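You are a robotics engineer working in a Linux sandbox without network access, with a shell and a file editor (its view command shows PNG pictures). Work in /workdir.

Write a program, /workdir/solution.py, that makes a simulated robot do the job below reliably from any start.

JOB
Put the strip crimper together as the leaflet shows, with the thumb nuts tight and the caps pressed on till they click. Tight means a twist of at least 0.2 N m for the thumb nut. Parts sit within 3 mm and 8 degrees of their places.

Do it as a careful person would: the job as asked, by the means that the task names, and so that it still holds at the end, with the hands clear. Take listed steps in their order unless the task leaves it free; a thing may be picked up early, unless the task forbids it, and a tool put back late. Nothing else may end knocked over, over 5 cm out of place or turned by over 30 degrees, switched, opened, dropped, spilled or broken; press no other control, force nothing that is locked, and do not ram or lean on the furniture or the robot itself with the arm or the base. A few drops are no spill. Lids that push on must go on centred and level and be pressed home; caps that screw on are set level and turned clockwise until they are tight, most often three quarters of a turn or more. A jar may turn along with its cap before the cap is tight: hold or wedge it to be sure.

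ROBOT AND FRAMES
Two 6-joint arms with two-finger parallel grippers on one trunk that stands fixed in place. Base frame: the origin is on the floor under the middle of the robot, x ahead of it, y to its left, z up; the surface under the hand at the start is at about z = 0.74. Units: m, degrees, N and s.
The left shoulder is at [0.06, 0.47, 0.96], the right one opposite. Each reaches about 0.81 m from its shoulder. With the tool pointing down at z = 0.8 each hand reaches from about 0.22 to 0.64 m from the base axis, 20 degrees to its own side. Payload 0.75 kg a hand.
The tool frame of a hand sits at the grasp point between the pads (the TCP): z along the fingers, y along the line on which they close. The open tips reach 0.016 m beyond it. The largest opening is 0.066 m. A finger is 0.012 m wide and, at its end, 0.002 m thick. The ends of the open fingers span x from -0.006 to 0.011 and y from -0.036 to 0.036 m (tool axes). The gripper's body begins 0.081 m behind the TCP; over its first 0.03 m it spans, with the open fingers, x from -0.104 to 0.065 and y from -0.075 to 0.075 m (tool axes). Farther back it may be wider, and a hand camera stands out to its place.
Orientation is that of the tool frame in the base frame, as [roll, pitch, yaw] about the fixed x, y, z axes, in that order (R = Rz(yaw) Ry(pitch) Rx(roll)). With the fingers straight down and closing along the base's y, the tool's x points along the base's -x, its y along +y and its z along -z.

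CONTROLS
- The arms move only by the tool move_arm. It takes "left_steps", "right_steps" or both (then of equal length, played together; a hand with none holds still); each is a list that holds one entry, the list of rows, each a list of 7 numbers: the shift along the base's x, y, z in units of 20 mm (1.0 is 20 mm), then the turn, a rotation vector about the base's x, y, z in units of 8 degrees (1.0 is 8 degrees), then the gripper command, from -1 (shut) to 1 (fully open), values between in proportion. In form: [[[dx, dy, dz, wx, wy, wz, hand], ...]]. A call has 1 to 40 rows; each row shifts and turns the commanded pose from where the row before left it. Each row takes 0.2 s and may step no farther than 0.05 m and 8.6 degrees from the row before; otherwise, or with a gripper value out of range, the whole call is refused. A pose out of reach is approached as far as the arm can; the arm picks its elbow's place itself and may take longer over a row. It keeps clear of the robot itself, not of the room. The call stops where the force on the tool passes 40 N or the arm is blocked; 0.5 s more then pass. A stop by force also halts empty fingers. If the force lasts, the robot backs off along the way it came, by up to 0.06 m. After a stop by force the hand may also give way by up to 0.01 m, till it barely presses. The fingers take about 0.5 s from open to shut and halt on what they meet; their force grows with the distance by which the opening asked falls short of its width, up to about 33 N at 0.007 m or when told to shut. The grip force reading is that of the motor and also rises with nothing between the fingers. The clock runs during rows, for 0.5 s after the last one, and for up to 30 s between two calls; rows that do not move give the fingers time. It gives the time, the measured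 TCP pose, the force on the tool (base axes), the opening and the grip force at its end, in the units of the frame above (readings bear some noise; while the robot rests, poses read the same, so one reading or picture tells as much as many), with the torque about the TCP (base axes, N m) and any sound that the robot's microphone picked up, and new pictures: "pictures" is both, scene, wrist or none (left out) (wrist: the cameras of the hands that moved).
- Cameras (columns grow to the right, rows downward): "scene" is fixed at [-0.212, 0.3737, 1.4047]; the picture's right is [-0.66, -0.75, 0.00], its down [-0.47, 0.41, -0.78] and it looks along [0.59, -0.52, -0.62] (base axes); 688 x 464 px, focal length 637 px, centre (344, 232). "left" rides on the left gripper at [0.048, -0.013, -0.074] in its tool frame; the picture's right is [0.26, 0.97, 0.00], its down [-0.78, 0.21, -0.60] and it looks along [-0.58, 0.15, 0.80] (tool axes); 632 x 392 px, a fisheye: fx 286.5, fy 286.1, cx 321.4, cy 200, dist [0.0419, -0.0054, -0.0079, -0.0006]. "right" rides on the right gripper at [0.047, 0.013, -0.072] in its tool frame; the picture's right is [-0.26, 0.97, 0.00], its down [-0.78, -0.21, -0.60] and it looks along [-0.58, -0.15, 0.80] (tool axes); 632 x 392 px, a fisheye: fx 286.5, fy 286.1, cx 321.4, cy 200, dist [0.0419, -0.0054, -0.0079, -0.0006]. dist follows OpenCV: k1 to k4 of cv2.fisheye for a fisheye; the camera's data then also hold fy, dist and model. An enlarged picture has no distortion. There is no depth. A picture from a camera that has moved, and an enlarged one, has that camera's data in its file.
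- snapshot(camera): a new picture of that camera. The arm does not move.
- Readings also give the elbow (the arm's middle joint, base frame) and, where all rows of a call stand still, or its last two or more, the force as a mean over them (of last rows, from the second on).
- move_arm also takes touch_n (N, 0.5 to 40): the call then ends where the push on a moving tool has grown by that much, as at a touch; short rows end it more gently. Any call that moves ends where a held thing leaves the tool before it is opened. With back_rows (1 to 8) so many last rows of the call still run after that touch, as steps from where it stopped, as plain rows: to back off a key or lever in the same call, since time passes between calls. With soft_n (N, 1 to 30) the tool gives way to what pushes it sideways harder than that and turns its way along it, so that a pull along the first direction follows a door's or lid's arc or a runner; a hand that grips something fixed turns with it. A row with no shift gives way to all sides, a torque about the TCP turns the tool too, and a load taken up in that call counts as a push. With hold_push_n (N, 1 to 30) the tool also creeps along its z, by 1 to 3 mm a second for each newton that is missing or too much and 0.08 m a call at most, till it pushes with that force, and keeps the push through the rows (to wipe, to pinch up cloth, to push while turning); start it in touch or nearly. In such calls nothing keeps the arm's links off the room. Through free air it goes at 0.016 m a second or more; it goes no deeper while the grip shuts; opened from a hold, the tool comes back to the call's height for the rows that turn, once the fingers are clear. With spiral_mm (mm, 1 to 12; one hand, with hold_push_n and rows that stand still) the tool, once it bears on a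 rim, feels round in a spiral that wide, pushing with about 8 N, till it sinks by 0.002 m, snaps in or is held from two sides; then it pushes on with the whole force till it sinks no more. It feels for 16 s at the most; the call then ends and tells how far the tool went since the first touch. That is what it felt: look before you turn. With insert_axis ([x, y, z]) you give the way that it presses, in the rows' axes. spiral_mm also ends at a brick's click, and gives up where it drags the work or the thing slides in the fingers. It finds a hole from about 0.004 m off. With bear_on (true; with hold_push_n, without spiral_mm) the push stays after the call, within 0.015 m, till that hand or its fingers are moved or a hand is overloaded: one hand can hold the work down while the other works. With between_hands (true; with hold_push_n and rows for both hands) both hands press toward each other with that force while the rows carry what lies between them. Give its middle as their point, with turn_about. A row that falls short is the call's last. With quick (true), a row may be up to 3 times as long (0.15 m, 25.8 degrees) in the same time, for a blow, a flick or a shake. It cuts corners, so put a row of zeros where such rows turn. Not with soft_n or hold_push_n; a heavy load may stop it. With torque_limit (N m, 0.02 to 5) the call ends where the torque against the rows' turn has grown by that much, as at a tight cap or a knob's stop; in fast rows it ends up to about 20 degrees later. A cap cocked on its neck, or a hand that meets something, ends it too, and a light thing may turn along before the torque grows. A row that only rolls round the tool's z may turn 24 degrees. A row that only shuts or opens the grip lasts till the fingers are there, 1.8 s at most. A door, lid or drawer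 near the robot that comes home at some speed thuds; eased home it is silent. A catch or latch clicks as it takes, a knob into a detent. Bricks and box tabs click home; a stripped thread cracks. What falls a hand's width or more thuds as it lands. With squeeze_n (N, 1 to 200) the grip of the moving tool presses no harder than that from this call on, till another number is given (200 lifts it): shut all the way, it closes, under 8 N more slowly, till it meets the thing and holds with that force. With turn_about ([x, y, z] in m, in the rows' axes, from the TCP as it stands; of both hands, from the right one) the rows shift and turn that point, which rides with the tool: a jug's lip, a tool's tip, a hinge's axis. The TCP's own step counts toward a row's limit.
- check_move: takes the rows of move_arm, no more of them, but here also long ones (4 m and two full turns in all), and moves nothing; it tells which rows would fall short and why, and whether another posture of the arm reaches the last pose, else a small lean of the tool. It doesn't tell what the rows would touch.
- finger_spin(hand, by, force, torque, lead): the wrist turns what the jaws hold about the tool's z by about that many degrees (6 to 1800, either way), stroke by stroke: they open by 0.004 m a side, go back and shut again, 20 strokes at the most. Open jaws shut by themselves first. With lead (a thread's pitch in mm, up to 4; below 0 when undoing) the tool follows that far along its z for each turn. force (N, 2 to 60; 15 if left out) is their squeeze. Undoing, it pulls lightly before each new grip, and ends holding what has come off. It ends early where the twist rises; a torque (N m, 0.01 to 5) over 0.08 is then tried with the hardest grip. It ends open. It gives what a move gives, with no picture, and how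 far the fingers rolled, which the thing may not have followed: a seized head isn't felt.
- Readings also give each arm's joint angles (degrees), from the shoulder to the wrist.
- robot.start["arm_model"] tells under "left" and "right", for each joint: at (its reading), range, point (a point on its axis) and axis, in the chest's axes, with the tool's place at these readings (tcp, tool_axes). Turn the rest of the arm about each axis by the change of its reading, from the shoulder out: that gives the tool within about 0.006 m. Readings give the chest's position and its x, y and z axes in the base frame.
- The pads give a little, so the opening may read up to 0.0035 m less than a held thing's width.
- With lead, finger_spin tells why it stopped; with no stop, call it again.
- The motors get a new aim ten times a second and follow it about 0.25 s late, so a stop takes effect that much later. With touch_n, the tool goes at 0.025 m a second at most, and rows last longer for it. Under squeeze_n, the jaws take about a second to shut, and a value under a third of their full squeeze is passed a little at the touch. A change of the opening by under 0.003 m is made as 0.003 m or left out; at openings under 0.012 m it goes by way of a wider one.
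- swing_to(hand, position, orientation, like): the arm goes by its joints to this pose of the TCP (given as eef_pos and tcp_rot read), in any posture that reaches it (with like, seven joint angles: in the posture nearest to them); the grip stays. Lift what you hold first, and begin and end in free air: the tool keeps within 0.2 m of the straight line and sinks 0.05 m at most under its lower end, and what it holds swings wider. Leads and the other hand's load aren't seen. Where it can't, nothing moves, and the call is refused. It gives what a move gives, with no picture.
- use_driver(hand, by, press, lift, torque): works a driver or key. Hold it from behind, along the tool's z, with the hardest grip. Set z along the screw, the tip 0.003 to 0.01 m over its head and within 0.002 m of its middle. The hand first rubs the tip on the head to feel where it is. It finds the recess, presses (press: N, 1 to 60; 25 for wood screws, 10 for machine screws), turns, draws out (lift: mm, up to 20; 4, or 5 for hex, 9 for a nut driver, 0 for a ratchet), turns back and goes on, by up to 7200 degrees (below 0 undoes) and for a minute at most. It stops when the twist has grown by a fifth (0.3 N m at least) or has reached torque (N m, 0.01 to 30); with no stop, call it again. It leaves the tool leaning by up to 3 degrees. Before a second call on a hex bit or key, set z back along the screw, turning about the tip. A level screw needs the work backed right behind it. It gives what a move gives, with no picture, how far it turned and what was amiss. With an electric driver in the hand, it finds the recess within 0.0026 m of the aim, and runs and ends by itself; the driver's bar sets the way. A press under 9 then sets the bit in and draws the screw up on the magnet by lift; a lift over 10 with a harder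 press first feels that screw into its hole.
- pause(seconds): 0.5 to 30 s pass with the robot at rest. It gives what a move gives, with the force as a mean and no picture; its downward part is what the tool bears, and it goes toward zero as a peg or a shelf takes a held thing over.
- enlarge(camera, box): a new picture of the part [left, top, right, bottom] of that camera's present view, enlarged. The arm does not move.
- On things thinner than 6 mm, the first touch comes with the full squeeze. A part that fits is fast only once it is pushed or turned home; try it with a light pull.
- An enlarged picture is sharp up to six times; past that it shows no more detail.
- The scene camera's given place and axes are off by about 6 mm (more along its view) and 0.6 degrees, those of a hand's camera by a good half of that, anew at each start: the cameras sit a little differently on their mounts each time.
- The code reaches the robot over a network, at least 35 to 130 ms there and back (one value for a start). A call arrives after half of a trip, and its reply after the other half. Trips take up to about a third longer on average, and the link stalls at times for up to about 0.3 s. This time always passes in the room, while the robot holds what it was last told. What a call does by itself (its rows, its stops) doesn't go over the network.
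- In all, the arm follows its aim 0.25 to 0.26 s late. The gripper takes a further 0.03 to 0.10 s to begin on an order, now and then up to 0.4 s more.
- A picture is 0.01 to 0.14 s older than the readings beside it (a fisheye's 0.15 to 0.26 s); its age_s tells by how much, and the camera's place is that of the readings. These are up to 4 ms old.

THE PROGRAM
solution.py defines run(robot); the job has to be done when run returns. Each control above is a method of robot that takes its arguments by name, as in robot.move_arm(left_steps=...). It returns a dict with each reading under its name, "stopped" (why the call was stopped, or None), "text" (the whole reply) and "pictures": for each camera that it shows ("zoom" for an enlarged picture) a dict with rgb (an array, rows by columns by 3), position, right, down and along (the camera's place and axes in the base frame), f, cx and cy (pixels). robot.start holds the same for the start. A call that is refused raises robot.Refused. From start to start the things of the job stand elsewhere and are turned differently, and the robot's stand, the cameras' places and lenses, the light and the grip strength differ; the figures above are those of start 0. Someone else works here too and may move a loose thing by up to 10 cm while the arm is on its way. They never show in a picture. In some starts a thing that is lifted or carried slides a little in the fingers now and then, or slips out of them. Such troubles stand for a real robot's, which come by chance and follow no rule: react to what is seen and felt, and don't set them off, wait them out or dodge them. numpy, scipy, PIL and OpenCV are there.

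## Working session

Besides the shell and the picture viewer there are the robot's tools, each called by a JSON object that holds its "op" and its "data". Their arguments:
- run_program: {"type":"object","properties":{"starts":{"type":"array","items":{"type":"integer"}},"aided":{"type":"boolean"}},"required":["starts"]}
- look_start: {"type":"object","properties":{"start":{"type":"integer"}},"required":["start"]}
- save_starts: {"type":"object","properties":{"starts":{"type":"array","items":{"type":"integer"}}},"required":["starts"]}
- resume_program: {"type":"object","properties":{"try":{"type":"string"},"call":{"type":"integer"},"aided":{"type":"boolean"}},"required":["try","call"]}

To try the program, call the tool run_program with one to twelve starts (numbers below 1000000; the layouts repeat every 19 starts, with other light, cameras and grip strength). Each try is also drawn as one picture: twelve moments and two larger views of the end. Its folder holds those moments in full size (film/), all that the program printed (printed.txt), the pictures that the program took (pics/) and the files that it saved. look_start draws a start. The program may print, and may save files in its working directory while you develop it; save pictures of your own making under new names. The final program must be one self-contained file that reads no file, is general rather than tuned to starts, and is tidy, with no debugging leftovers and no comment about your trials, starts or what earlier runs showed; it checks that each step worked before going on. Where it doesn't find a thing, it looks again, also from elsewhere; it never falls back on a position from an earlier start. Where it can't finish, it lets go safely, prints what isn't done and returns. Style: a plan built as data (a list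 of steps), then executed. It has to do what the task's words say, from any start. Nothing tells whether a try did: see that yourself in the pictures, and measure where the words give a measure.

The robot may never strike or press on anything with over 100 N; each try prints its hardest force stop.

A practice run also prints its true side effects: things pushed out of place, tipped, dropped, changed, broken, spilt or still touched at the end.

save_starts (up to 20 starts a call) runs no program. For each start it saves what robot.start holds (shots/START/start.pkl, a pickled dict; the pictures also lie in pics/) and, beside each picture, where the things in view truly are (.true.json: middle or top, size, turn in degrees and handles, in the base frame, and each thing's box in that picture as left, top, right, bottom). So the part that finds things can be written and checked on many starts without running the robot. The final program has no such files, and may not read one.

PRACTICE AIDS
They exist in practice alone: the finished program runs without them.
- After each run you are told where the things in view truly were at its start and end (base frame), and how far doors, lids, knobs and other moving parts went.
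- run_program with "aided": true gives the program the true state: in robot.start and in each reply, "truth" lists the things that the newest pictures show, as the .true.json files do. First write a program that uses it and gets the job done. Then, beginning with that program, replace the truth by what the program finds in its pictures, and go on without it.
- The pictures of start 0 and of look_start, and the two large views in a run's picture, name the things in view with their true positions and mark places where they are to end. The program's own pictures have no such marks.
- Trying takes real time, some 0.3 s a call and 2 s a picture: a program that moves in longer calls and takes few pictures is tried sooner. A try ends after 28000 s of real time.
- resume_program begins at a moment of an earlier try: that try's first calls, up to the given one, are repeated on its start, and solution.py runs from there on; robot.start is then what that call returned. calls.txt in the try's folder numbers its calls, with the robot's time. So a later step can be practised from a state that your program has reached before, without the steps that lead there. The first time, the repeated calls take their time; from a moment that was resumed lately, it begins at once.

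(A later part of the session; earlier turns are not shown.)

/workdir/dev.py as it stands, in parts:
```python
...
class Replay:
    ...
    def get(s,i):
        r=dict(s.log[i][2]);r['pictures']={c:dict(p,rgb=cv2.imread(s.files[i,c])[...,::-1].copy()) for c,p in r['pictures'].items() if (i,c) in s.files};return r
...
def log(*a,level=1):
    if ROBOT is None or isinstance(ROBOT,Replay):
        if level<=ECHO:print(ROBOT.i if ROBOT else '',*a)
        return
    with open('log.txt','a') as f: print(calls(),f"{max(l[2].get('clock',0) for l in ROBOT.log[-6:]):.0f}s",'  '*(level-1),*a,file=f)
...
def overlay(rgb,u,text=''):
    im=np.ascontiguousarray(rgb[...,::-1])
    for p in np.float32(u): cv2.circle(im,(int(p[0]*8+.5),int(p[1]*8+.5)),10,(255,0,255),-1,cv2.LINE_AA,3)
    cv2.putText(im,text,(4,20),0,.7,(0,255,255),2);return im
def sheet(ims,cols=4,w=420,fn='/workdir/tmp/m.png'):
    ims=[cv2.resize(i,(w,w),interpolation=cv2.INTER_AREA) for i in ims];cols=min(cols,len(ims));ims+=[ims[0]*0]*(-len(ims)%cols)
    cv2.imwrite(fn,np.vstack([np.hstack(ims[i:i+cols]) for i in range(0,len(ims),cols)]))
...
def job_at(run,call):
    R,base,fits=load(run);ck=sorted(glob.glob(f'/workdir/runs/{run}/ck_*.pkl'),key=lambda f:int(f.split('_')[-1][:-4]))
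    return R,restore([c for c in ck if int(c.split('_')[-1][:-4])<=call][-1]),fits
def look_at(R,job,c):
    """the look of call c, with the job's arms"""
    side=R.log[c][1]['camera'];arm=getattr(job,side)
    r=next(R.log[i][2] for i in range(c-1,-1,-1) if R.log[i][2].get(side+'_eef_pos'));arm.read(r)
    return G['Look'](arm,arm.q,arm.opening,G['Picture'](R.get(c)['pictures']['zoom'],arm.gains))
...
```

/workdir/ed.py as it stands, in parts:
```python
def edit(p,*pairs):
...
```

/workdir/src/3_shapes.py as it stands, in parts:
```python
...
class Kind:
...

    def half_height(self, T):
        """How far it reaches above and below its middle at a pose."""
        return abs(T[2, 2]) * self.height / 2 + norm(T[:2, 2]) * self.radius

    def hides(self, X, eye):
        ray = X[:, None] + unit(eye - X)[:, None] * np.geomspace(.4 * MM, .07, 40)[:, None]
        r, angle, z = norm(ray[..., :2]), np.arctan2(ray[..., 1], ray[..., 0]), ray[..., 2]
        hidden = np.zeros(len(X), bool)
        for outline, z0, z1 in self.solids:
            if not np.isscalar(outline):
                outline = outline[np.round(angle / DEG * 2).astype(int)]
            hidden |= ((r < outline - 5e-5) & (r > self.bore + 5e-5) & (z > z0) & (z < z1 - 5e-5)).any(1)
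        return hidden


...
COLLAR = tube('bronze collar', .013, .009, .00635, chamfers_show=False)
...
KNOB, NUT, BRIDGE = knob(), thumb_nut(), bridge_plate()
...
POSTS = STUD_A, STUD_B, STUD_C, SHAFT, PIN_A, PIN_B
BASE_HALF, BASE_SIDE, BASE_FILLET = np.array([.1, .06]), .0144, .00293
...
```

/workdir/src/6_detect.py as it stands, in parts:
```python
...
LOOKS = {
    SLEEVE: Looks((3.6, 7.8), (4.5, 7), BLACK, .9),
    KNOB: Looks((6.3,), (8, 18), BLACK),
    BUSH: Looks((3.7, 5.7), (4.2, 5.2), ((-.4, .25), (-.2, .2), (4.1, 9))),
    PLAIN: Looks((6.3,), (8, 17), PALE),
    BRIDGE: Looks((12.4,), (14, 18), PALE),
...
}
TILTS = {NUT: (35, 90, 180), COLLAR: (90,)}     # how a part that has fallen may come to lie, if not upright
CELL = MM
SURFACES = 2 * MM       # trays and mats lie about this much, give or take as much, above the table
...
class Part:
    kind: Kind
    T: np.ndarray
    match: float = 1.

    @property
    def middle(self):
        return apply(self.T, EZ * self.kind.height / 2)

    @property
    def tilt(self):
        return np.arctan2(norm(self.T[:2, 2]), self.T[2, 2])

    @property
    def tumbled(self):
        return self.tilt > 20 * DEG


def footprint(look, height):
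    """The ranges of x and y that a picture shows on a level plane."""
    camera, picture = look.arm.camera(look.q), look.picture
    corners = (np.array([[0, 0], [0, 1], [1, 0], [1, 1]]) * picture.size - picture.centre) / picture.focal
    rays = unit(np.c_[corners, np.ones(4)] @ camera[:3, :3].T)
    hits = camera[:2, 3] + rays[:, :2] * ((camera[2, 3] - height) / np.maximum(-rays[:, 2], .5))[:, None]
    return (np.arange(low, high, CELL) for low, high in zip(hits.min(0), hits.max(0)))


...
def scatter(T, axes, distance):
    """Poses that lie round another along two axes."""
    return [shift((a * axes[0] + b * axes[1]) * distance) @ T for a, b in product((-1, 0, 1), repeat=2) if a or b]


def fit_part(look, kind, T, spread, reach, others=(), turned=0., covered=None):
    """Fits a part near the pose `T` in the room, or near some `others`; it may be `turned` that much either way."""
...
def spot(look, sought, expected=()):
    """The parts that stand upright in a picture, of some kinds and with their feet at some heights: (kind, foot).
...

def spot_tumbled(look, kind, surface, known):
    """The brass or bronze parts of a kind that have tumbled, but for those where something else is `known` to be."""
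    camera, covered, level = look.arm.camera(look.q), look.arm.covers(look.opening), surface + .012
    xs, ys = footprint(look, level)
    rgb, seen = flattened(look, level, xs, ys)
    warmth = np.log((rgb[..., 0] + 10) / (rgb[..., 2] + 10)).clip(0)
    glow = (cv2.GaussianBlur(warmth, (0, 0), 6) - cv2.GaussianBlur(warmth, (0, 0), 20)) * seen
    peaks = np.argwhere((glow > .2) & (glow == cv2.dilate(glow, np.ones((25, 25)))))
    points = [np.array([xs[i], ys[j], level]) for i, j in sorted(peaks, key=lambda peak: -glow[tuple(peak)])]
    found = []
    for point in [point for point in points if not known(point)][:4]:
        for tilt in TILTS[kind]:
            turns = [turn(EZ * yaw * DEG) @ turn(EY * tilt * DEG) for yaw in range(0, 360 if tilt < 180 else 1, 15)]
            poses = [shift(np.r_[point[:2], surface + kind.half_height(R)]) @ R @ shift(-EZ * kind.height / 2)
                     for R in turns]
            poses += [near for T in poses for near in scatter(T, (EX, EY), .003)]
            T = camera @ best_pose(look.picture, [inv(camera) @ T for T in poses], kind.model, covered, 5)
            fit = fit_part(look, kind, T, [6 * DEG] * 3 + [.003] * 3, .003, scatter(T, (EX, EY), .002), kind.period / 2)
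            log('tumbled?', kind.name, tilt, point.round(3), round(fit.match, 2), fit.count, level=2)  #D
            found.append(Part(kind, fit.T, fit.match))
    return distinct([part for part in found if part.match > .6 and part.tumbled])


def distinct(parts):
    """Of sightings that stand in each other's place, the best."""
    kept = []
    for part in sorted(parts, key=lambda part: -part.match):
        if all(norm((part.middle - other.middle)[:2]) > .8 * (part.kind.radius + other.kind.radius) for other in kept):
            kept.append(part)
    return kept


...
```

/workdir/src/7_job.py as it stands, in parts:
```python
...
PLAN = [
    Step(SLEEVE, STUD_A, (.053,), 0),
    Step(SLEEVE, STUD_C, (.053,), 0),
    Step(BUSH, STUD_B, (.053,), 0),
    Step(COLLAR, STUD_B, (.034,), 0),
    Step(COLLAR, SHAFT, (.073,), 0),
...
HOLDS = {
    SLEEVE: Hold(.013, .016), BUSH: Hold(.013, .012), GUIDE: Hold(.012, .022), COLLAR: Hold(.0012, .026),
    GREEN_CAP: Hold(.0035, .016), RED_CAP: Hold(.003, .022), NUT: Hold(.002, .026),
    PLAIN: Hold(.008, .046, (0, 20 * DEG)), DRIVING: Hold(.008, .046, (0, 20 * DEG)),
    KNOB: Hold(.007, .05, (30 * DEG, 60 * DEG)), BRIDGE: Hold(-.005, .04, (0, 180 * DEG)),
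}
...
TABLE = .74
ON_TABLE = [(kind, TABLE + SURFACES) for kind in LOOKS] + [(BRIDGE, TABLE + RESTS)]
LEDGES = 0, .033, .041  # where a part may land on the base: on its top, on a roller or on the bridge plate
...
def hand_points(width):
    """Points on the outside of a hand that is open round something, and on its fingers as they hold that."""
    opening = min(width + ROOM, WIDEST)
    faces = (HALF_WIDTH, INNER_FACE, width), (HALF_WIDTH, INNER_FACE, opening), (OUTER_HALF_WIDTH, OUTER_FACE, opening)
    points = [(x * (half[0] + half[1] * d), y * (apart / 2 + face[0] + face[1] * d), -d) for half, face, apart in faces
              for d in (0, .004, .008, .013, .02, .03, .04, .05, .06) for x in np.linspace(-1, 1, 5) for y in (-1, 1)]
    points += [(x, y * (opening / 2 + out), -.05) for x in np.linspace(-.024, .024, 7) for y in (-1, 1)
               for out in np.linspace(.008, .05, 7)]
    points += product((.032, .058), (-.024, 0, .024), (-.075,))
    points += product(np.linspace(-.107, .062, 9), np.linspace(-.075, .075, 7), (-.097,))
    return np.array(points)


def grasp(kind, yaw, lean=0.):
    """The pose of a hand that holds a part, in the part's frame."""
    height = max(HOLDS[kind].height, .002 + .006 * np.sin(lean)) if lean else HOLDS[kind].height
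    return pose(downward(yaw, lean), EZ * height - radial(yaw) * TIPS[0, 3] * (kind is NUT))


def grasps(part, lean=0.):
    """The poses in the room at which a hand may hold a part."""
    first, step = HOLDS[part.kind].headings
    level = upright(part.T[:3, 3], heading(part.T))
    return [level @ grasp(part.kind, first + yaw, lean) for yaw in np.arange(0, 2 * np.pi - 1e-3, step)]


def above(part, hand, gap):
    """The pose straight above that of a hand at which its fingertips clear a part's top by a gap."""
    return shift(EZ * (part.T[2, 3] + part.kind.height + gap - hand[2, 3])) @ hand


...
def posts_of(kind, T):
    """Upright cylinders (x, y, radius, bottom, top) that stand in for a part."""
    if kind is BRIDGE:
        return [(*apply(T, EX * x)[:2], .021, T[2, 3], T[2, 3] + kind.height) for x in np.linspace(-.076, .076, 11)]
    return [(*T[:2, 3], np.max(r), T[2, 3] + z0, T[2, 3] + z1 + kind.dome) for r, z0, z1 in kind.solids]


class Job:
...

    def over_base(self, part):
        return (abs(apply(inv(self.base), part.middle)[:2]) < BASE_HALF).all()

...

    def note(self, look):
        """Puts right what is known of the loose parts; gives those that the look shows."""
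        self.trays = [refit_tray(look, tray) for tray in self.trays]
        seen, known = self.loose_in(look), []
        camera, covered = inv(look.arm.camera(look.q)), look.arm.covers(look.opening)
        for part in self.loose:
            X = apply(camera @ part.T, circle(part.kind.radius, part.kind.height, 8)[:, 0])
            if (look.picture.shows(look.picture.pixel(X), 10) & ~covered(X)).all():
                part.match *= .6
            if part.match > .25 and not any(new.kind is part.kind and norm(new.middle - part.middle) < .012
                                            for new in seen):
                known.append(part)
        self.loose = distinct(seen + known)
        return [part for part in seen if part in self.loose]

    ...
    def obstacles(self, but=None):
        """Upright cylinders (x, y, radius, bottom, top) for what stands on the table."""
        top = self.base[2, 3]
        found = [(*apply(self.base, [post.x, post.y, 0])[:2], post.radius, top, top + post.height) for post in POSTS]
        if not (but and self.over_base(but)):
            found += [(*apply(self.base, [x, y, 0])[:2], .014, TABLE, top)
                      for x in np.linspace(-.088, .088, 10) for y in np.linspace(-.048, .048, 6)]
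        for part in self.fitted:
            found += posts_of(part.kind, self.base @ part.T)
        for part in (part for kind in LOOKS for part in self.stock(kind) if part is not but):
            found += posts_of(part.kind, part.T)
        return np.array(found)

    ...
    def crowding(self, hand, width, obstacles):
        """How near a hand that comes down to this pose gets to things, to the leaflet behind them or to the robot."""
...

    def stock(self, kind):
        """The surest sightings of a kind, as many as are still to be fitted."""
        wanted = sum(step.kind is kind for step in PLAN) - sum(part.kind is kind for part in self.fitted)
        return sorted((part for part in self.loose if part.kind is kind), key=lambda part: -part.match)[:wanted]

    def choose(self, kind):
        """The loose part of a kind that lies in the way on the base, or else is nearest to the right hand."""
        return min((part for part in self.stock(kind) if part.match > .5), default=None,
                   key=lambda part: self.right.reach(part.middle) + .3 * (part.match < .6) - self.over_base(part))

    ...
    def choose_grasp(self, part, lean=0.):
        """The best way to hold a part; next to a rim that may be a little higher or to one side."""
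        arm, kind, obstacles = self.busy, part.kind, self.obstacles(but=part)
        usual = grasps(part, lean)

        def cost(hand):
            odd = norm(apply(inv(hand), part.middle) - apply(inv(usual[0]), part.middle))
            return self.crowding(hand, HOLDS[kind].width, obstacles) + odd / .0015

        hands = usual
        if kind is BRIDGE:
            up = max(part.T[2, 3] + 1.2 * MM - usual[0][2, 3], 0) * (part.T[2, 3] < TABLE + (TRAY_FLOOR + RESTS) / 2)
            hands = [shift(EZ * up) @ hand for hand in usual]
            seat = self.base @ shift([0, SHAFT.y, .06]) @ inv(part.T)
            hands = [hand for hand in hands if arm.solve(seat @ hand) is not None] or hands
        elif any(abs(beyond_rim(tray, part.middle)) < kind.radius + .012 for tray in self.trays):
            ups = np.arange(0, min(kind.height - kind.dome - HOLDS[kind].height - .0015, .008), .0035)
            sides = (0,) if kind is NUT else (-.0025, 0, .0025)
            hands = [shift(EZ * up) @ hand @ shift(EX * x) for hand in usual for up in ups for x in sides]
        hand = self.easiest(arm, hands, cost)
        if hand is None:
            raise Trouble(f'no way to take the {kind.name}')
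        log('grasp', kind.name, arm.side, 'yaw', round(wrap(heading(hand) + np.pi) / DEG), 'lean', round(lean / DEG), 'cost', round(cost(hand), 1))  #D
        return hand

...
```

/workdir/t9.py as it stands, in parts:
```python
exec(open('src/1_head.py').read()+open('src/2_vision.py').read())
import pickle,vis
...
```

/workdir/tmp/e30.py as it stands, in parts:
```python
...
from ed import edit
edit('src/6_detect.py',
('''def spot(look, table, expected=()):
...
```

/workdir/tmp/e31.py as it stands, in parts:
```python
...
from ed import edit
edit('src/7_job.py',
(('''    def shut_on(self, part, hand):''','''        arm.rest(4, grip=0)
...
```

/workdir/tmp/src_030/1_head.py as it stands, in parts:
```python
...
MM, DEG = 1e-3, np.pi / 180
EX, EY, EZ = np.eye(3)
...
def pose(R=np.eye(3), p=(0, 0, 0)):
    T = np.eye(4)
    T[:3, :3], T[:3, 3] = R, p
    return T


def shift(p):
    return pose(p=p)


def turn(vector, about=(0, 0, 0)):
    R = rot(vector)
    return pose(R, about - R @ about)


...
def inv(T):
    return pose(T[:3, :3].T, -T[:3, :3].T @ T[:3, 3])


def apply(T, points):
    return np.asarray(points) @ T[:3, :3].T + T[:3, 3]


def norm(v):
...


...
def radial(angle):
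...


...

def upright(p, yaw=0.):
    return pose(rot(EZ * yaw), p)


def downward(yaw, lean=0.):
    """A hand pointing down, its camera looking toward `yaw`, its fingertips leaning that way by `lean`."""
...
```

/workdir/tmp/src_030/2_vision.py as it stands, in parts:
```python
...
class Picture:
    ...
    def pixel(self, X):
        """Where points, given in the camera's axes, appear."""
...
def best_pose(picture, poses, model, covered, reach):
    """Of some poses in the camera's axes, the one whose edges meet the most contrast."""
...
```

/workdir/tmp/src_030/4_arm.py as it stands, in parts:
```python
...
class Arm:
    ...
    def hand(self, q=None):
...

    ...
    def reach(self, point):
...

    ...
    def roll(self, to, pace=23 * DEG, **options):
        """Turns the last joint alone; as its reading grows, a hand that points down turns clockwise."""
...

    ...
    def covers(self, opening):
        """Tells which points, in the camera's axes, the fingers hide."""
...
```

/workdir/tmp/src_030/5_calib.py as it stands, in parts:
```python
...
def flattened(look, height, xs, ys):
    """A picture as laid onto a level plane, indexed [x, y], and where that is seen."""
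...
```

View /workdir/tmp/m.png

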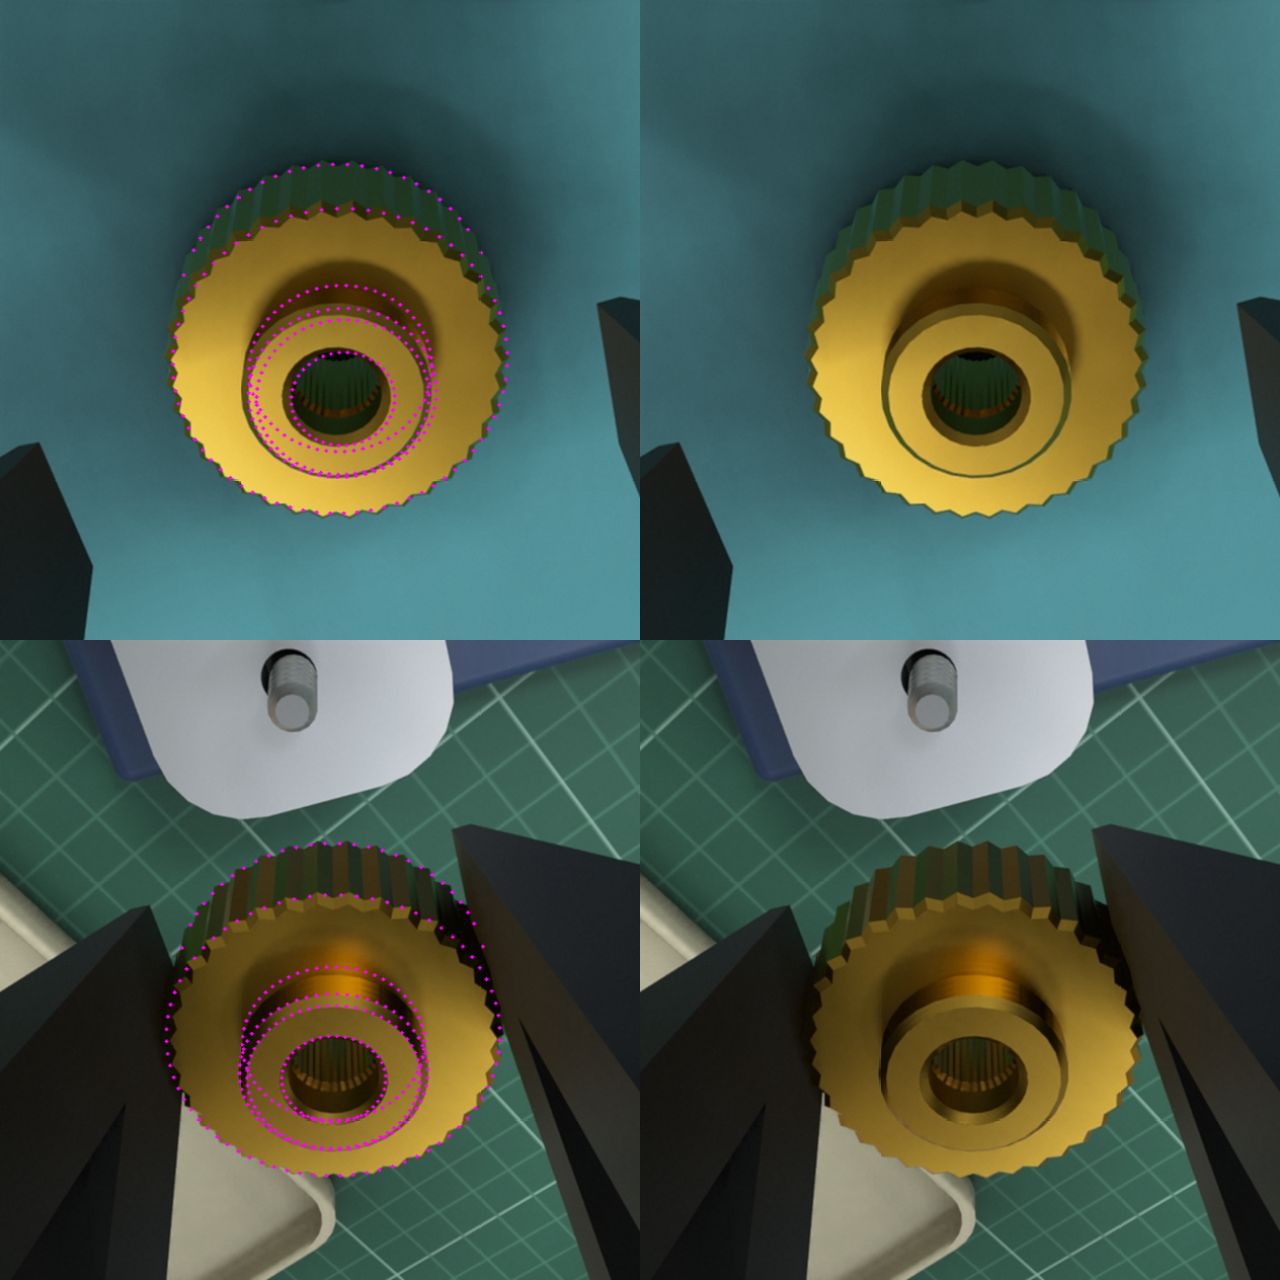

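```bash
cd /workdir && python3 - <<'E'
from ed import edit
edit('src/6_detect.py',
(("def spot_tumbled(look","def distinct(parts):"), '''def glints(look, kind, surface):
    """Places that show a patch of a brass or bronze part's size and colour, the plainest first."""
    level = surface + .012
    xs, ys = footprint(look, level)
    rgb, seen = flattened(look, level, xs, ys)
    red, green, blue = np.log(cv2.GaussianBlur(rgb, (0, 0), 2) + 10).transpose(2, 0, 1)
    low, high = LOOKS[kind].colour[0]
    warmth = cv2.GaussianBlur((red - blue).clip(0) * (red - green > low) * (red - green < high) * seen, (0, 0), 4)
    around = [np.roll(warmth, np.int32(22 * way[:2]), (0, 1)) for way in radial(np.arange(12) * 30 * DEG)]
    glow = warmth - np.sort(around, 0)[-2]
    peaks = np.argwhere((glow > .3) & (glow == cv2.dilate(glow, np.ones((25, 25)))))
    log('glints', *[(round(xs[i], 3), round(ys[j], 3), round(float(glow[i, j]), 2)) for i, j in peaks], level=2)  #D
    return [np.array([xs[i], ys[j], surface]) for i, j in sorted(peaks, key=lambda peak: -glow[tuple(peak)])]


def lie_of(look, kind, point):
    """How a part that has fallen lies near a point of a level surface, from an enlarged picture of it."""
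    camera, covered, fits = look.arm.camera(look.q), look.arm.covers(look.opening), []
    for tilt in TILTS[kind]:
        turns = [turn(EZ * yaw * DEG) @ turn(EY * tilt * DEG) for yaw in range(0, 360 if tilt % 180 else 1, 15)]
        poses = [shift(point + EZ * kind.half_height(R)) @ R @ shift(-EZ * kind.height / 2) for R in turns]
        poses += [near for T in poses for near in scatter(T, (EX, EY), .003)]
        T = camera @ best_pose(look.picture, [inv(camera) @ T for T in poses], kind.model, covered, 12)
        fits.append(fit_part(look, kind, T, [6 * DEG] * 3 + [.003] * 3, .003, scatter(T, (EX, EY), .002),
                             kind.period / 2))
    log('lies', kind.name, point.round(3), *[(round(Part(kind, fit.T).tilt / DEG), round(fit.match, 2), fit.count) for fit in fits])  #D
    fit = max(fits, key=lambda fit: fit.match)
    return Part(kind, fit.T, fit.match)


'''),
("TILTS = {NUT: (35, 90, 180), COLLAR: (90,)}     # how a part that has fallen may come to lie, if not upright",
 "TILTS = {NUT: (0, 35, 90, 180), COLLAR: (0, 90)}    # how these may come to lie when they fall"))
E
cat > tmp/chk23.py <<'E'
"""glints in all wide looks of a run: chk23.py KIND RUN:from-to"""
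import sys;sys.path.insert(0,'/workdir')
import dev,numpy as np,time,cv2
ims=[];dev.ECHO=0
for a in sys.argv[2:]:
    name,cs=a.split(':');lo,hi=map(int,cs.split('-'))
    R,job,fits=dev.job_at(name,max(lo,200));G=dev.G;globals().update(G);kind=G[sys.argv[1]];places=[];n=0
    for c in range(lo,min(hi,len(R.log))):
        if R.log[c][0]!='enlarge' or R.log[c][1]['box'][2]-R.log[c][1]['box'][0]!=260: continue
        look=dev.look_at(R,job,c);n+=1
        for p in glints(look,kind,TABLE+SURFACES):
            if job.over_base(Part(kind,shift(p))): continue
            old=[q for q in places if norm(q[0]-p)<.015]
            if old: old[0][1]+=1;continue
            rgb=R.get(c)['pictures']['zoom']['rgb'];m=np.clip(look.picture.pixel(apply(inv(look.arm.camera(look.q)),p+EZ*.012)),60,len(rgb)-61).astype(int)
            places.append([p,1,rgb[m[1]-60:m[1]+60,m[0]-60:m[0]+60],c])
    print(name,n,'looks',[(q[0][:2].round(3).tolist(),q[1]) for q in places])
    ims+=[dev.overlay(cv2.resize(q[2],(200,200)),[],f'{name[9:]} {q[3]} x{q[1]}') for q in places]
dev.sheet(ims,10,150)
E
python3 tmp/chk23.py NUT 029_start5:585-800 029_start7:750-900 029_start194:845-1000 029_start204:905-1050 029_start200:820-950 030_start406:830-860 030_start409:965-1060 029_start15:660-800 028_start307:0-60 028_start246:0-60 028_start338:0-60 030_start401:0-60
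```

```text
029_start5 3 looks [([0.398, -0.124], 1), ([0.465, 0.073], 1), ([0.347, 0.033], 1), ([0.329, 0.005], 1)]
029_start7 3 looks [([0.345, -0.281], 1), ([0.363, 0.246], 1), ([0.324, 0.008], 1)]
029_start194 3 looks [([0.366, -0.045], 2), ([0.184, -0.211], 1), ([0.185, -0.061], 1), ([0.381, 0.305], 1), ([0.3, 0.015], 1), ([0.187, 0.006], 1)]
029_start204 2 looks [([0.253, -0.251], 2)]
029_start200 11 looks [([0.312, -0.305], 11), ([0.578, 0.005], 2)]
030_start406 4 looks [([0.379, -0.032], 3), ([0.326, -0.112], 3)]
030_start409 32 looks [([0.584, -0.003], 2), ([0.28, 0.042], 5), ([0.233, -0.162], 1), ([0.486, -0.715], 1), ([0.512, -0.702], 1), ([0.489, -0.84], 1), ([0.767, -0.229], 1), ([0.524, -0.41], 1)]
029_start15 13 looks [([0.525, 0.024], 2), ([0.385, -0.037], 1)]
028_start307 20 looks [([0.422, 0.104], 4), ([0.558, 0.169], 3), ([0.312, 0.077], 3), ([0.428, 0.049], 3), ([0.413, -0.062], 1), ([0.33, 0.072], 1), ([0.371, -0.584], 5), ([0.708, -0.369], 1), ([0.417, -0.078], 1), ([0.295, -0.063], 1), ([0.54, -0.462], 2), ([0.742, -0.505], 1), ([0.736, -0.404], 1), ([0.728, -0.519], 1), ([0.733, -0.45], 1)]
028_start246 20 looks [([0.315, 0.141], 4), ([0.394, 0.063], 2), ([0.448, 0.052], 2), ([0.508, 0.087], 1), ([0.354, -0.013], 1), ([0.516, -0.626], 3), ([0.663, -0.204], 1), ([0.831, -0.3], 1), ([0.819, -0.332], 1), ([0.699, -0.356], 2), ([0.724, -0.457], 1)]
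028_start338 20 looks [([0.344, 0.129], 4), ([0.433, 0.161], 3), ([0.382, 0.038], 4), ([0.528, 0.018], 2), ([0.377, -0.025], 3), ([0.322, -0.452], 6), ([0.375, -0.048], 1), ([0.706, -0.356], 1), ([0.475, -0.387], 1), ([0.48, -0.484], 1), ([0.316, -0.478], 1), ([0.316, -0.495], 1)]
030_start401 19 looks [([0.498, 0.245], 4), ([0.402, 0.247], 2), ([0.431, 0.141], 3), ([0.553, 0.105], 4), ([0.748, -0.158], 3), ([0.378, -0.521], 3), ([0.555, -0.662], 1), ([0.432, 0.037], 1), ([0.773, -0.253], 1), ([0.776, -0.283], 1), ([0.779, -0.333], 1), ([0.543, -0.317], 2), ([0.543, -0.415], 1)]
```

View /workdir/tmp/m.png

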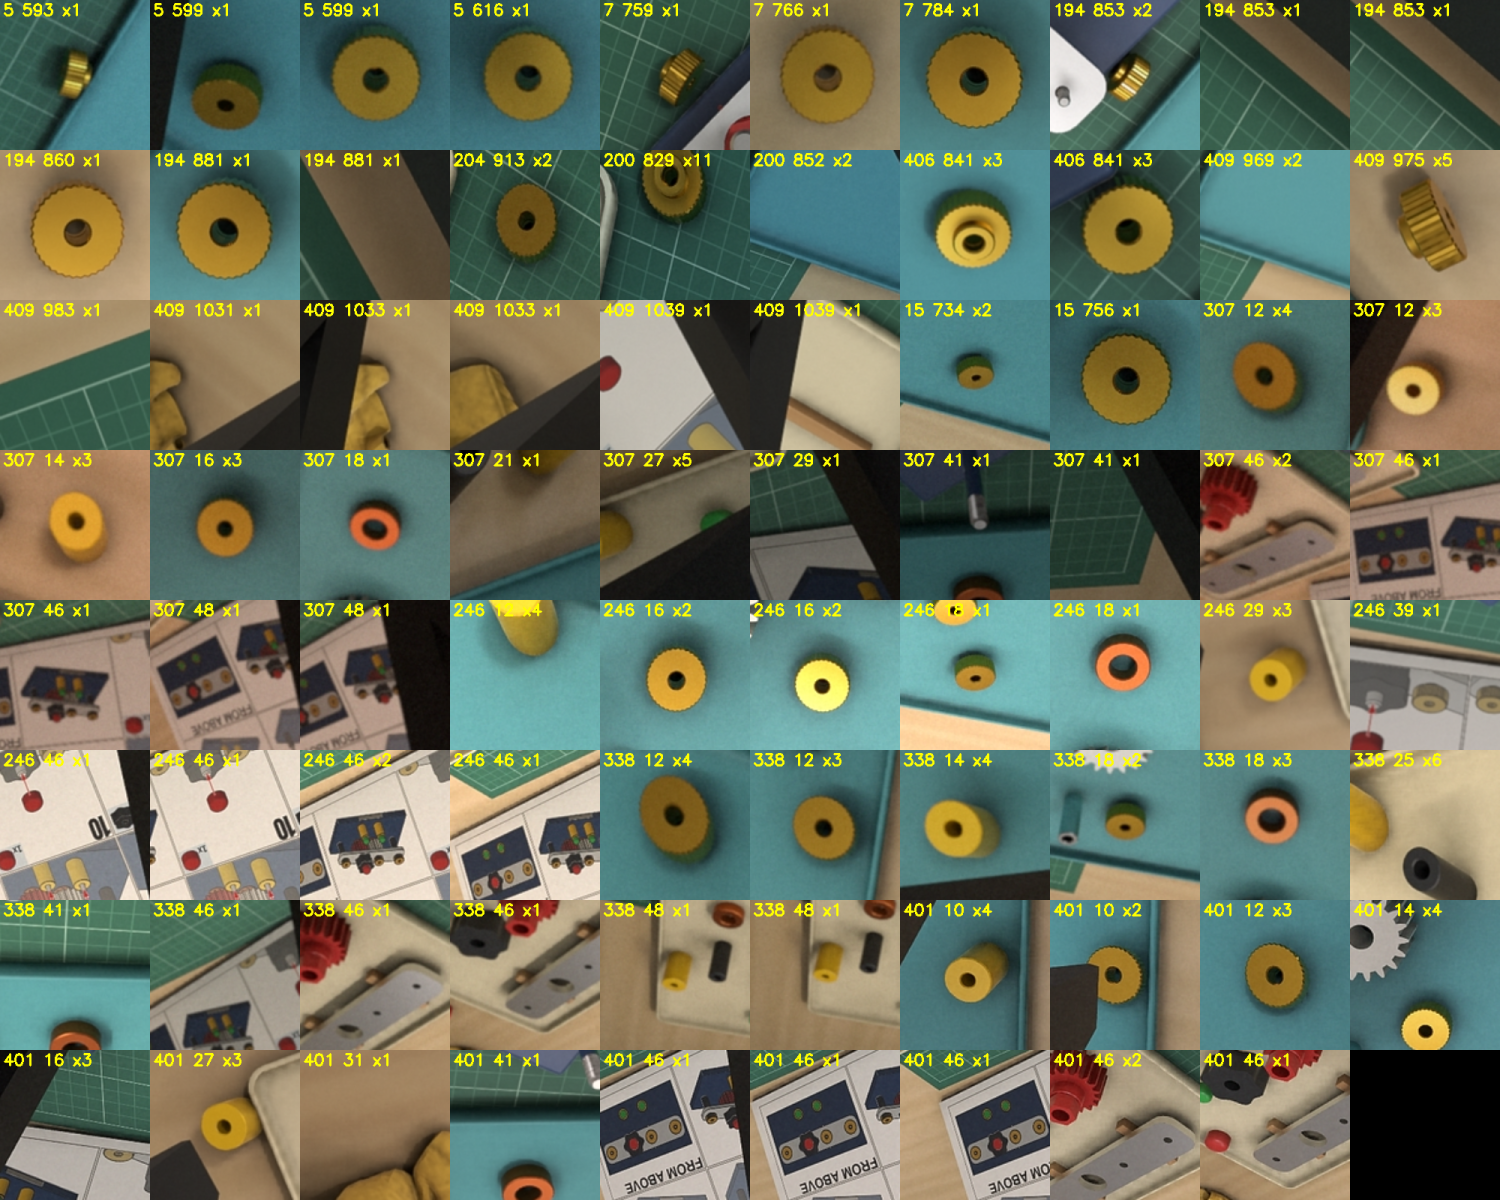

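```bash
cd /workdir && python3 - <<'E'
from ed import edit
edit('src/3_shapes.py',
(("    def half_height(self, T):","    def hides("),
'''    def span(self, T):
        """The heights of its lowest and of its highest point at a pose."""
        heights = [T[2, 3] + z * T[2, 2] + side * np.max(r) * norm(T[:2, 2])
                   for r, *ends in self.solids for z in ends for side in (-1, 1)]
        return min(heights), max(heights)

    def laid_at(self, T, point):
        """The shift that takes it from a pose to where it rests on a point."""
        return shift(point - [*apply(T, EZ * self.height / 2)[:2], self.span(T)[0]])

'''))
edit('src/6_detect.py',
("    match: float = 1.\n","    match: float = 1.\n    tumbled: bool = False\n"),
(("\n    @property\n    def tilt","\n\ndef footprint"),""),
(("def glints(look","def distinct(parts):"), '''def glints(look, kind, surface):
    """Places on a level surface that show a patch of a brass or bronze part's size and colour, the plainest first."""
    level = surface + .012
    xs, ys = footprint(look, level)
    rgb, seen = flattened(look, level, xs, ys)
    red, green, blue = np.log(cv2.GaussianBlur(rgb, (0, 0), 2) + 10).transpose(2, 0, 1)
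    low, high = LOOKS[kind].colour[0]
    warmth = cv2.GaussianBlur((red - blue).clip(0) * (red - green > low) * (red - green < high) * seen, (0, 0), 4)
    beside = np.pad(np.where(seen, warmth, .5), 22, constant_values=.5)
    around = [beside[i:i + len(xs), j:j + len(ys)] for i, j, _ in np.int32(22 + 22 * radial(np.arange(12) * 30 * DEG))]
    glow = warmth - np.sort(around, 0)[-2]
    peaks = np.argwhere((glow > .25) & (glow == cv2.dilate(glow, np.ones((25, 25)))))
    return [np.array([xs[i], ys[j], surface]) for i, j in sorted(peaks, key=lambda peak: -glow[tuple(peak)])]


def lie_of(look, kind, point):
    """The part that has fallen near a point of a level surface, whichever way up, from an enlarged picture."""
    camera, covered, fits = look.arm.camera(look.q), look.arm.covers(look.opening), []
    for tilt in TILTS[kind]:
        turns = [turn(EZ * yaw * DEG) @ turn(EY * tilt * DEG) for yaw in range(0, 360 if tilt % 180 else 1, 15)]
        poses = [kind.laid_at(T, point) @ T for T in turns]
        poses += [near for T in poses for near in scatter(T, (EX, EY), .003)]
        T = camera @ best_pose(look.picture, [inv(camera) @ T for T in poses], kind.model, covered, 12)
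        fits.append(fit_part(look, kind, T, [6 * DEG] * 3 + [.003] * 3, .003, scatter(T, (EX, EY), .002),
                             kind.period / 2))
    log('lies', kind.name, point.round(3), *[(round(tilt_of(fit.T) / DEG), round(fit.match, 2), fit.count) for fit in fits])  #D
    fit = max(fits, key=lambda fit: fit.count * (fit.match - .65))
    return Part(kind, fit.T, fit.match, tilt_of(fit.T) > 12 * DEG)


'''))
edit('src/1_head.py',
("def upright(p",'''def tilt_of(T):
    return np.arctan2(norm(T[:2, 2]), T[2, 2])


def upright(p'''))
edit('src/7_job.py',
("    points += product(np.linspace(-.107, .062, 9), np.linspace(-.075, .075, 7), (-.097,))",
 "    points += product(np.linspace(-.107, .062, 9), np.linspace(-.075, .075, 11), (-.097, -.127))"),
("def grasp(kind, yaw", '''def headroom(hand, kind, surface):
    """How far a hand round a part stays above a level surface, less a margin that grows from its fingertips back."""
    points = hand_points(HOLDS[kind].width)
    return (apply(hand, points)[:, 2] + .12 * points[:, 2]).min() - surface


def grasp(kind, yaw'''),
("def above(part, hand, gap):", '''def rim_grasps(part):
    """The poses at which a hand may hold a tumbled part across its rim, from above or from aslant."""
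    _, bottom, top = part.kind.solids[0]
    middle, floor = part.T @ shift(EZ * (bottom + top) / 2), part.kind.span(part.T)[0]
    hands = [middle @ pose(downward(yaw * DEG, lean * DEG))
             for yaw in range(0, 360, 15) for lean in range(-180, 180, 5)]
    hands = [hand @ shift(EZ * depth) for hand in hands for depth in (0, .003) if hand[2, 2] < -.68]
    return [hand for hand in hands if headroom(hand, part.kind, floor) > MM and abs(hand[2, 1]) < .45]


def awry(kind, T):
    """What it costs to let a part go at a pose: least if it settles upright, more if on its rim or on its head."""
    tilt = tilt_of(T) / DEG
    tilt = tilt if kind is NUT else min(tilt, 180 - tilt)
    return np.interp(tilt, (0, 30, 45, 75, 90, 105, 120, 150, 180), (0, 3, 30, 9, 5, 9, 30, 13, 10))


def above(part, hand, gap):'''),
("    return shift(EZ * (part.T[2, 3] + part.kind.height + gap - hand[2, 3])) @ hand",
 """    top = part.kind.span(part.T)[1] if part.tumbled else part.T[2, 3] + part.kind.height
    return shift(EZ * (top + gap - hand[2, 3])) @ hand"""),
("    return [(*T[:2, 3], np.max(r), T[2, 3] + z0",
 """    if tilt_of(T) > 20 * DEG:
        return [(*apply(T, EZ * kind.height / 2)[:2], kind.radius, *kind.span(T))]
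    return [(*T[:2, 3], np.max(r), T[2, 3] + z0"""),
(("    def over_base(self, part):","    def note(self, look):"),
'''    def over_base(self, point):
        return (abs(apply(inv(self.base), point)[:2]) < BASE_HALF).all()

    def between_posts(self, point, room):
        posts = apply(self.base, [[post.x, post.y, 0] for post in POSTS])
        return self.over_base(point) and norm((posts - point)[:, :2]).min() > room

    def loose_in(self, look):
        """The loose parts that a look shows; one of a kind that has gone missing may also lie on the base."""
        expected = [part for kind in LOOKS for part in self.stock(kind)]
        seen = [part for part in spot(look, ON_TABLE, expected) if not self.over_base(part.middle)]
        for kind in (kind for kind in self.missed if kind is not BRIDGE and self.wanted(kind)):
            seen += [part for part in spot(look, [(kind, self.base[2, 3] + ledge) for ledge in LEDGES])
                     if self.between_posts(part.middle, kind.radius)]
            for fallen in self.tumbled_in(look, kind, seen) if kind in TILTS else ():
                seen = [fallen] + [part for part in seen if norm((part.middle - fallen.middle)[:2]) > kind.radius]
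        return seen

    def tumbled_in(self, look, kind, seen):
        """The parts of a kind that are not upright; what may be one is enlarged, from where the look was taken."""
        points = [point for point in glints(look, kind, TABLE + SURFACES) if not self.over_base(point)]
        points += [point for point in glints(look, kind, self.base[2, 3]) if self.between_posts(point, .018)]
        points = [point for point in points if look.arm.reach(point) < .75
                  and all(part.kind is kind or norm((part.middle - point)[:2]) > .018 for part in seen)]
        parts = [lie_of(look.arm.look(point + EZ * .01, .028), kind, point) for point in points[:5]]
        return [part for part in parts if part.tumbled and part.match > .75]

'''),
(("        if not (but and self.over_base(but)):","        for part in self.fitted:"),
'''        found += [(*apply(self.base, [x, y, 0])[:2], .014, TABLE, top)
                  for x in np.linspace(-.088, .088, 10) for y in np.linspace(-.048, .048, 6)]
'''),
(("    def stock(self, kind):","    def choose(self, kind):"),
'''    def wanted(self, kind):
        return sum(step.kind is kind for step in PLAN) - sum(part.kind is kind for part in self.fitted)

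    def stock(self, kind):
        """The surest sightings of a kind, as many as are still to be fitted."""
        parts = sorted((part for part in self.loose if part.kind is kind), key=lambda part: -part.match)
        return parts[:self.wanted(kind)]

'''),
("""        return min((part for part in self.stock(kind) if part.match > .5), default=None,
                   key=lambda part: self.right.reach(part.middle) + .3 * (part.match < .6) - self.over_base(part))""",
"""        def cost(part):
            return self.right.reach(part.middle) + .3 * (part.match < .6) - self.over_base(part.middle)
        return min((part for part in self.stock(kind) if part.match > .5), default=None, key=cost)"""),
(("        usual = grasps(part, lean)\n","        hands = usual\n"),
'''        if self.over_base(part.middle):
            obstacles = obstacles[obstacles[:, 4] > self.base[2, 3]]
        usual = rim_grasps(part) if part.tumbled else grasps(part, lean)

        def cost(hand):
            if part.tumbled:
                odd = min(awry(kind, pose(downward(0, lean)) @ inv(hand) @ part.T) for lean in LEANS)
                odd += 5 * abs(hand[2, 1]) - 300 * apply(inv(hand), part.middle)[2].clip(-.003, 0) * -1
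            else:
                odd = norm(apply(inv(hand), part.middle) - apply(inv(usual[0]), part.middle)) / .0015
            return self.crowding(hand, HOLDS[kind].width, obstacles) + odd

'''))
E
grep -n "def choose_grasp" -A75 src/7_job.py
```

```text
349:    def choose_grasp(self, part, lean=0.):
350-        """The best way to hold a part; next to a rim that may be a little higher or to one side."""
351-        arm, kind, obstacles = self.busy, part.kind, self.obstacles(but=part)
352-        if self.over_base(part.middle):
353-            obstacles = obstacles[obstacles[:, 4] > self.base[2, 3]]
354-        usual = rim_grasps(part) if part.tumbled else grasps(part, lean)
355-
356-        def cost(hand):
357-            if part.tumbled:
358-                odd = min(awry(kind, pose(downward(0, lean)) @ inv(hand) @ part.T) for lean in LEANS)
359-                odd += 5 * abs(hand[2, 1]) - 300 * apply(inv(hand), part.middle)[2].clip(-.003, 0) * -1
360-            else:
361-                odd = norm(apply(inv(hand), part.middle) - apply(inv(usual[0]), part.middle)) / .0015
362-            return self.crowding(hand, HOLDS[kind].width, obstacles) + odd
363-
364-        hands = usual
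365-        if kind is BRIDGE:
366-            up = max(part.T[2, 3] + 1.2 * MM - usual[0][2, 3], 0) * (part.T[2, 3] < TABLE + (TRAY_FLOOR + RESTS) / 2)
367-            hands = [shift(EZ * up) @ hand for hand in usual]
368-            seat = self.base @ shift([0, SHAFT.y, .06]) @ inv(part.T)
369-            hands = [hand for hand in hands if arm.solve(seat @ hand) is not None] or hands
370-        elif any(abs(beyond_rim(tray, part.middle)) < kind.radius + .012 for tray in self.trays):
371-            ups = np.arange(0, min(kind.height - kind.dome - HOLDS[kind].height - .0015, .008), .0035)
372-            sides = (0,) if kind is NUT else (-.0025, 0, .0025)
373-            hands = [shift(EZ * up) @ hand @ shift(EX * x) for hand in usual for up in ups for x in sides]
374-        hand = self.easiest(arm, hands, cost)
375-        if hand is None:
376-            raise Trouble(f'no way to take the {kind.name}')
377-        log('grasp', kind.name, arm.side, 'yaw', round(wrap(heading(hand) + np.pi) / DEG), 'lean', round(lean / DEG), 'cost', round(cost(hand), 1))  #D
378-        return hand
379-
380-    def take(self, part, hand):
381-        """Brings a hand down round a part, with a last look at it from close above, and grips it."""
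382-        arm, kind = self.busy, part.kind
383-        arm.grip = min(HOLDS[kind].width + ROOM, WIDEST)
384-        self.go_over(arm, above(part, hand, .016))
385-        arm.glide(above(part, hand, .016), .02)
386-        fit = fit_part(arm.look(part.middle, extent(kind)), kind, part.T,
387-                       [.4 * DEG, .4 * DEG, 3 * DEG, .002, .002, .002], .003, scatter(part.T, (EX, EY), .003))
388-        log('close', round(fit.match, 2), ((fit.T - part.T)[:3, 3] / MM).round(1))  #D
389-        if fit.match < .55:
390-            raise Trouble(f'the {kind.name} is not where it was')
391-        before, after = (upright(T[:3, 3], heading(T) * bool(kind.period)) for T in (part.T, fit.T))
392-        part.T, hand = fit.T, after @ inv(before) @ hand
393-        self.shut_on(part, hand)
394-
395-    def shut_on(self, part, hand):
396-        """Puts the open fingers right round a part and shuts them; they may stay a little high if they touch down."""
397-        arm, least = self.busy, hand[2, 3]
398-        if arm.hand()[2, 3] > least + .005:
399-            arm.place(above(part, hand, .003), (0, 0, 0), 1.2 * MM)
400-            arm.glide(hand, .006, free=False)
401-        for attempt in range(10):
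402-            error, touches = apply(inv(hand), arm.hand()[:3, 3]), arm.force[2] > TOUCH
403-            log('down', (error / MM).round(1), level=2)  #D
404-            if (abs(error) < np.array([1.1, 1.3, .8]) * MM * (1 + .2 * attempt)).all():
405-                break
406-            if attempt == 9 or touches and arm.hand()[2, 3] > least + .003:
407-                raise Trouble(f'something is in the way of the fingers at the {part.kind.name}')
408-            if touches:
409-                hand = hand @ shift(EZ * min(error[2] - .5 * MM, 0))
410-            arm.nudge(hand, (0, 0, 0), free=not touches)
411-        arm.rest(4, grip=0)
412-        log('shut', (error / MM).round(1), 'opening', arm.opening, arm.reply[arm.side + '_grasp_force'])  #D
413-        self.held = Part(part.kind, inv(arm.hand()) @ part.T)
414-        self.held.T[1, 3] = 0
415-        if not self.holds():
416-            self.let_go()
417-            raise Trouble(f'the fingers missed the {part.kind.name}')
418-
419-    def pick(self, part, lean=0.):
420-        hand = self.choose_grasp(part, lean)
421-        with self.trying(hand):
422-            self.take(part, hand)
423-        self.loose.remove(part)
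424-        self.busy.glide(shift(EZ * .02) @ self.busy.hand(), .008)
```

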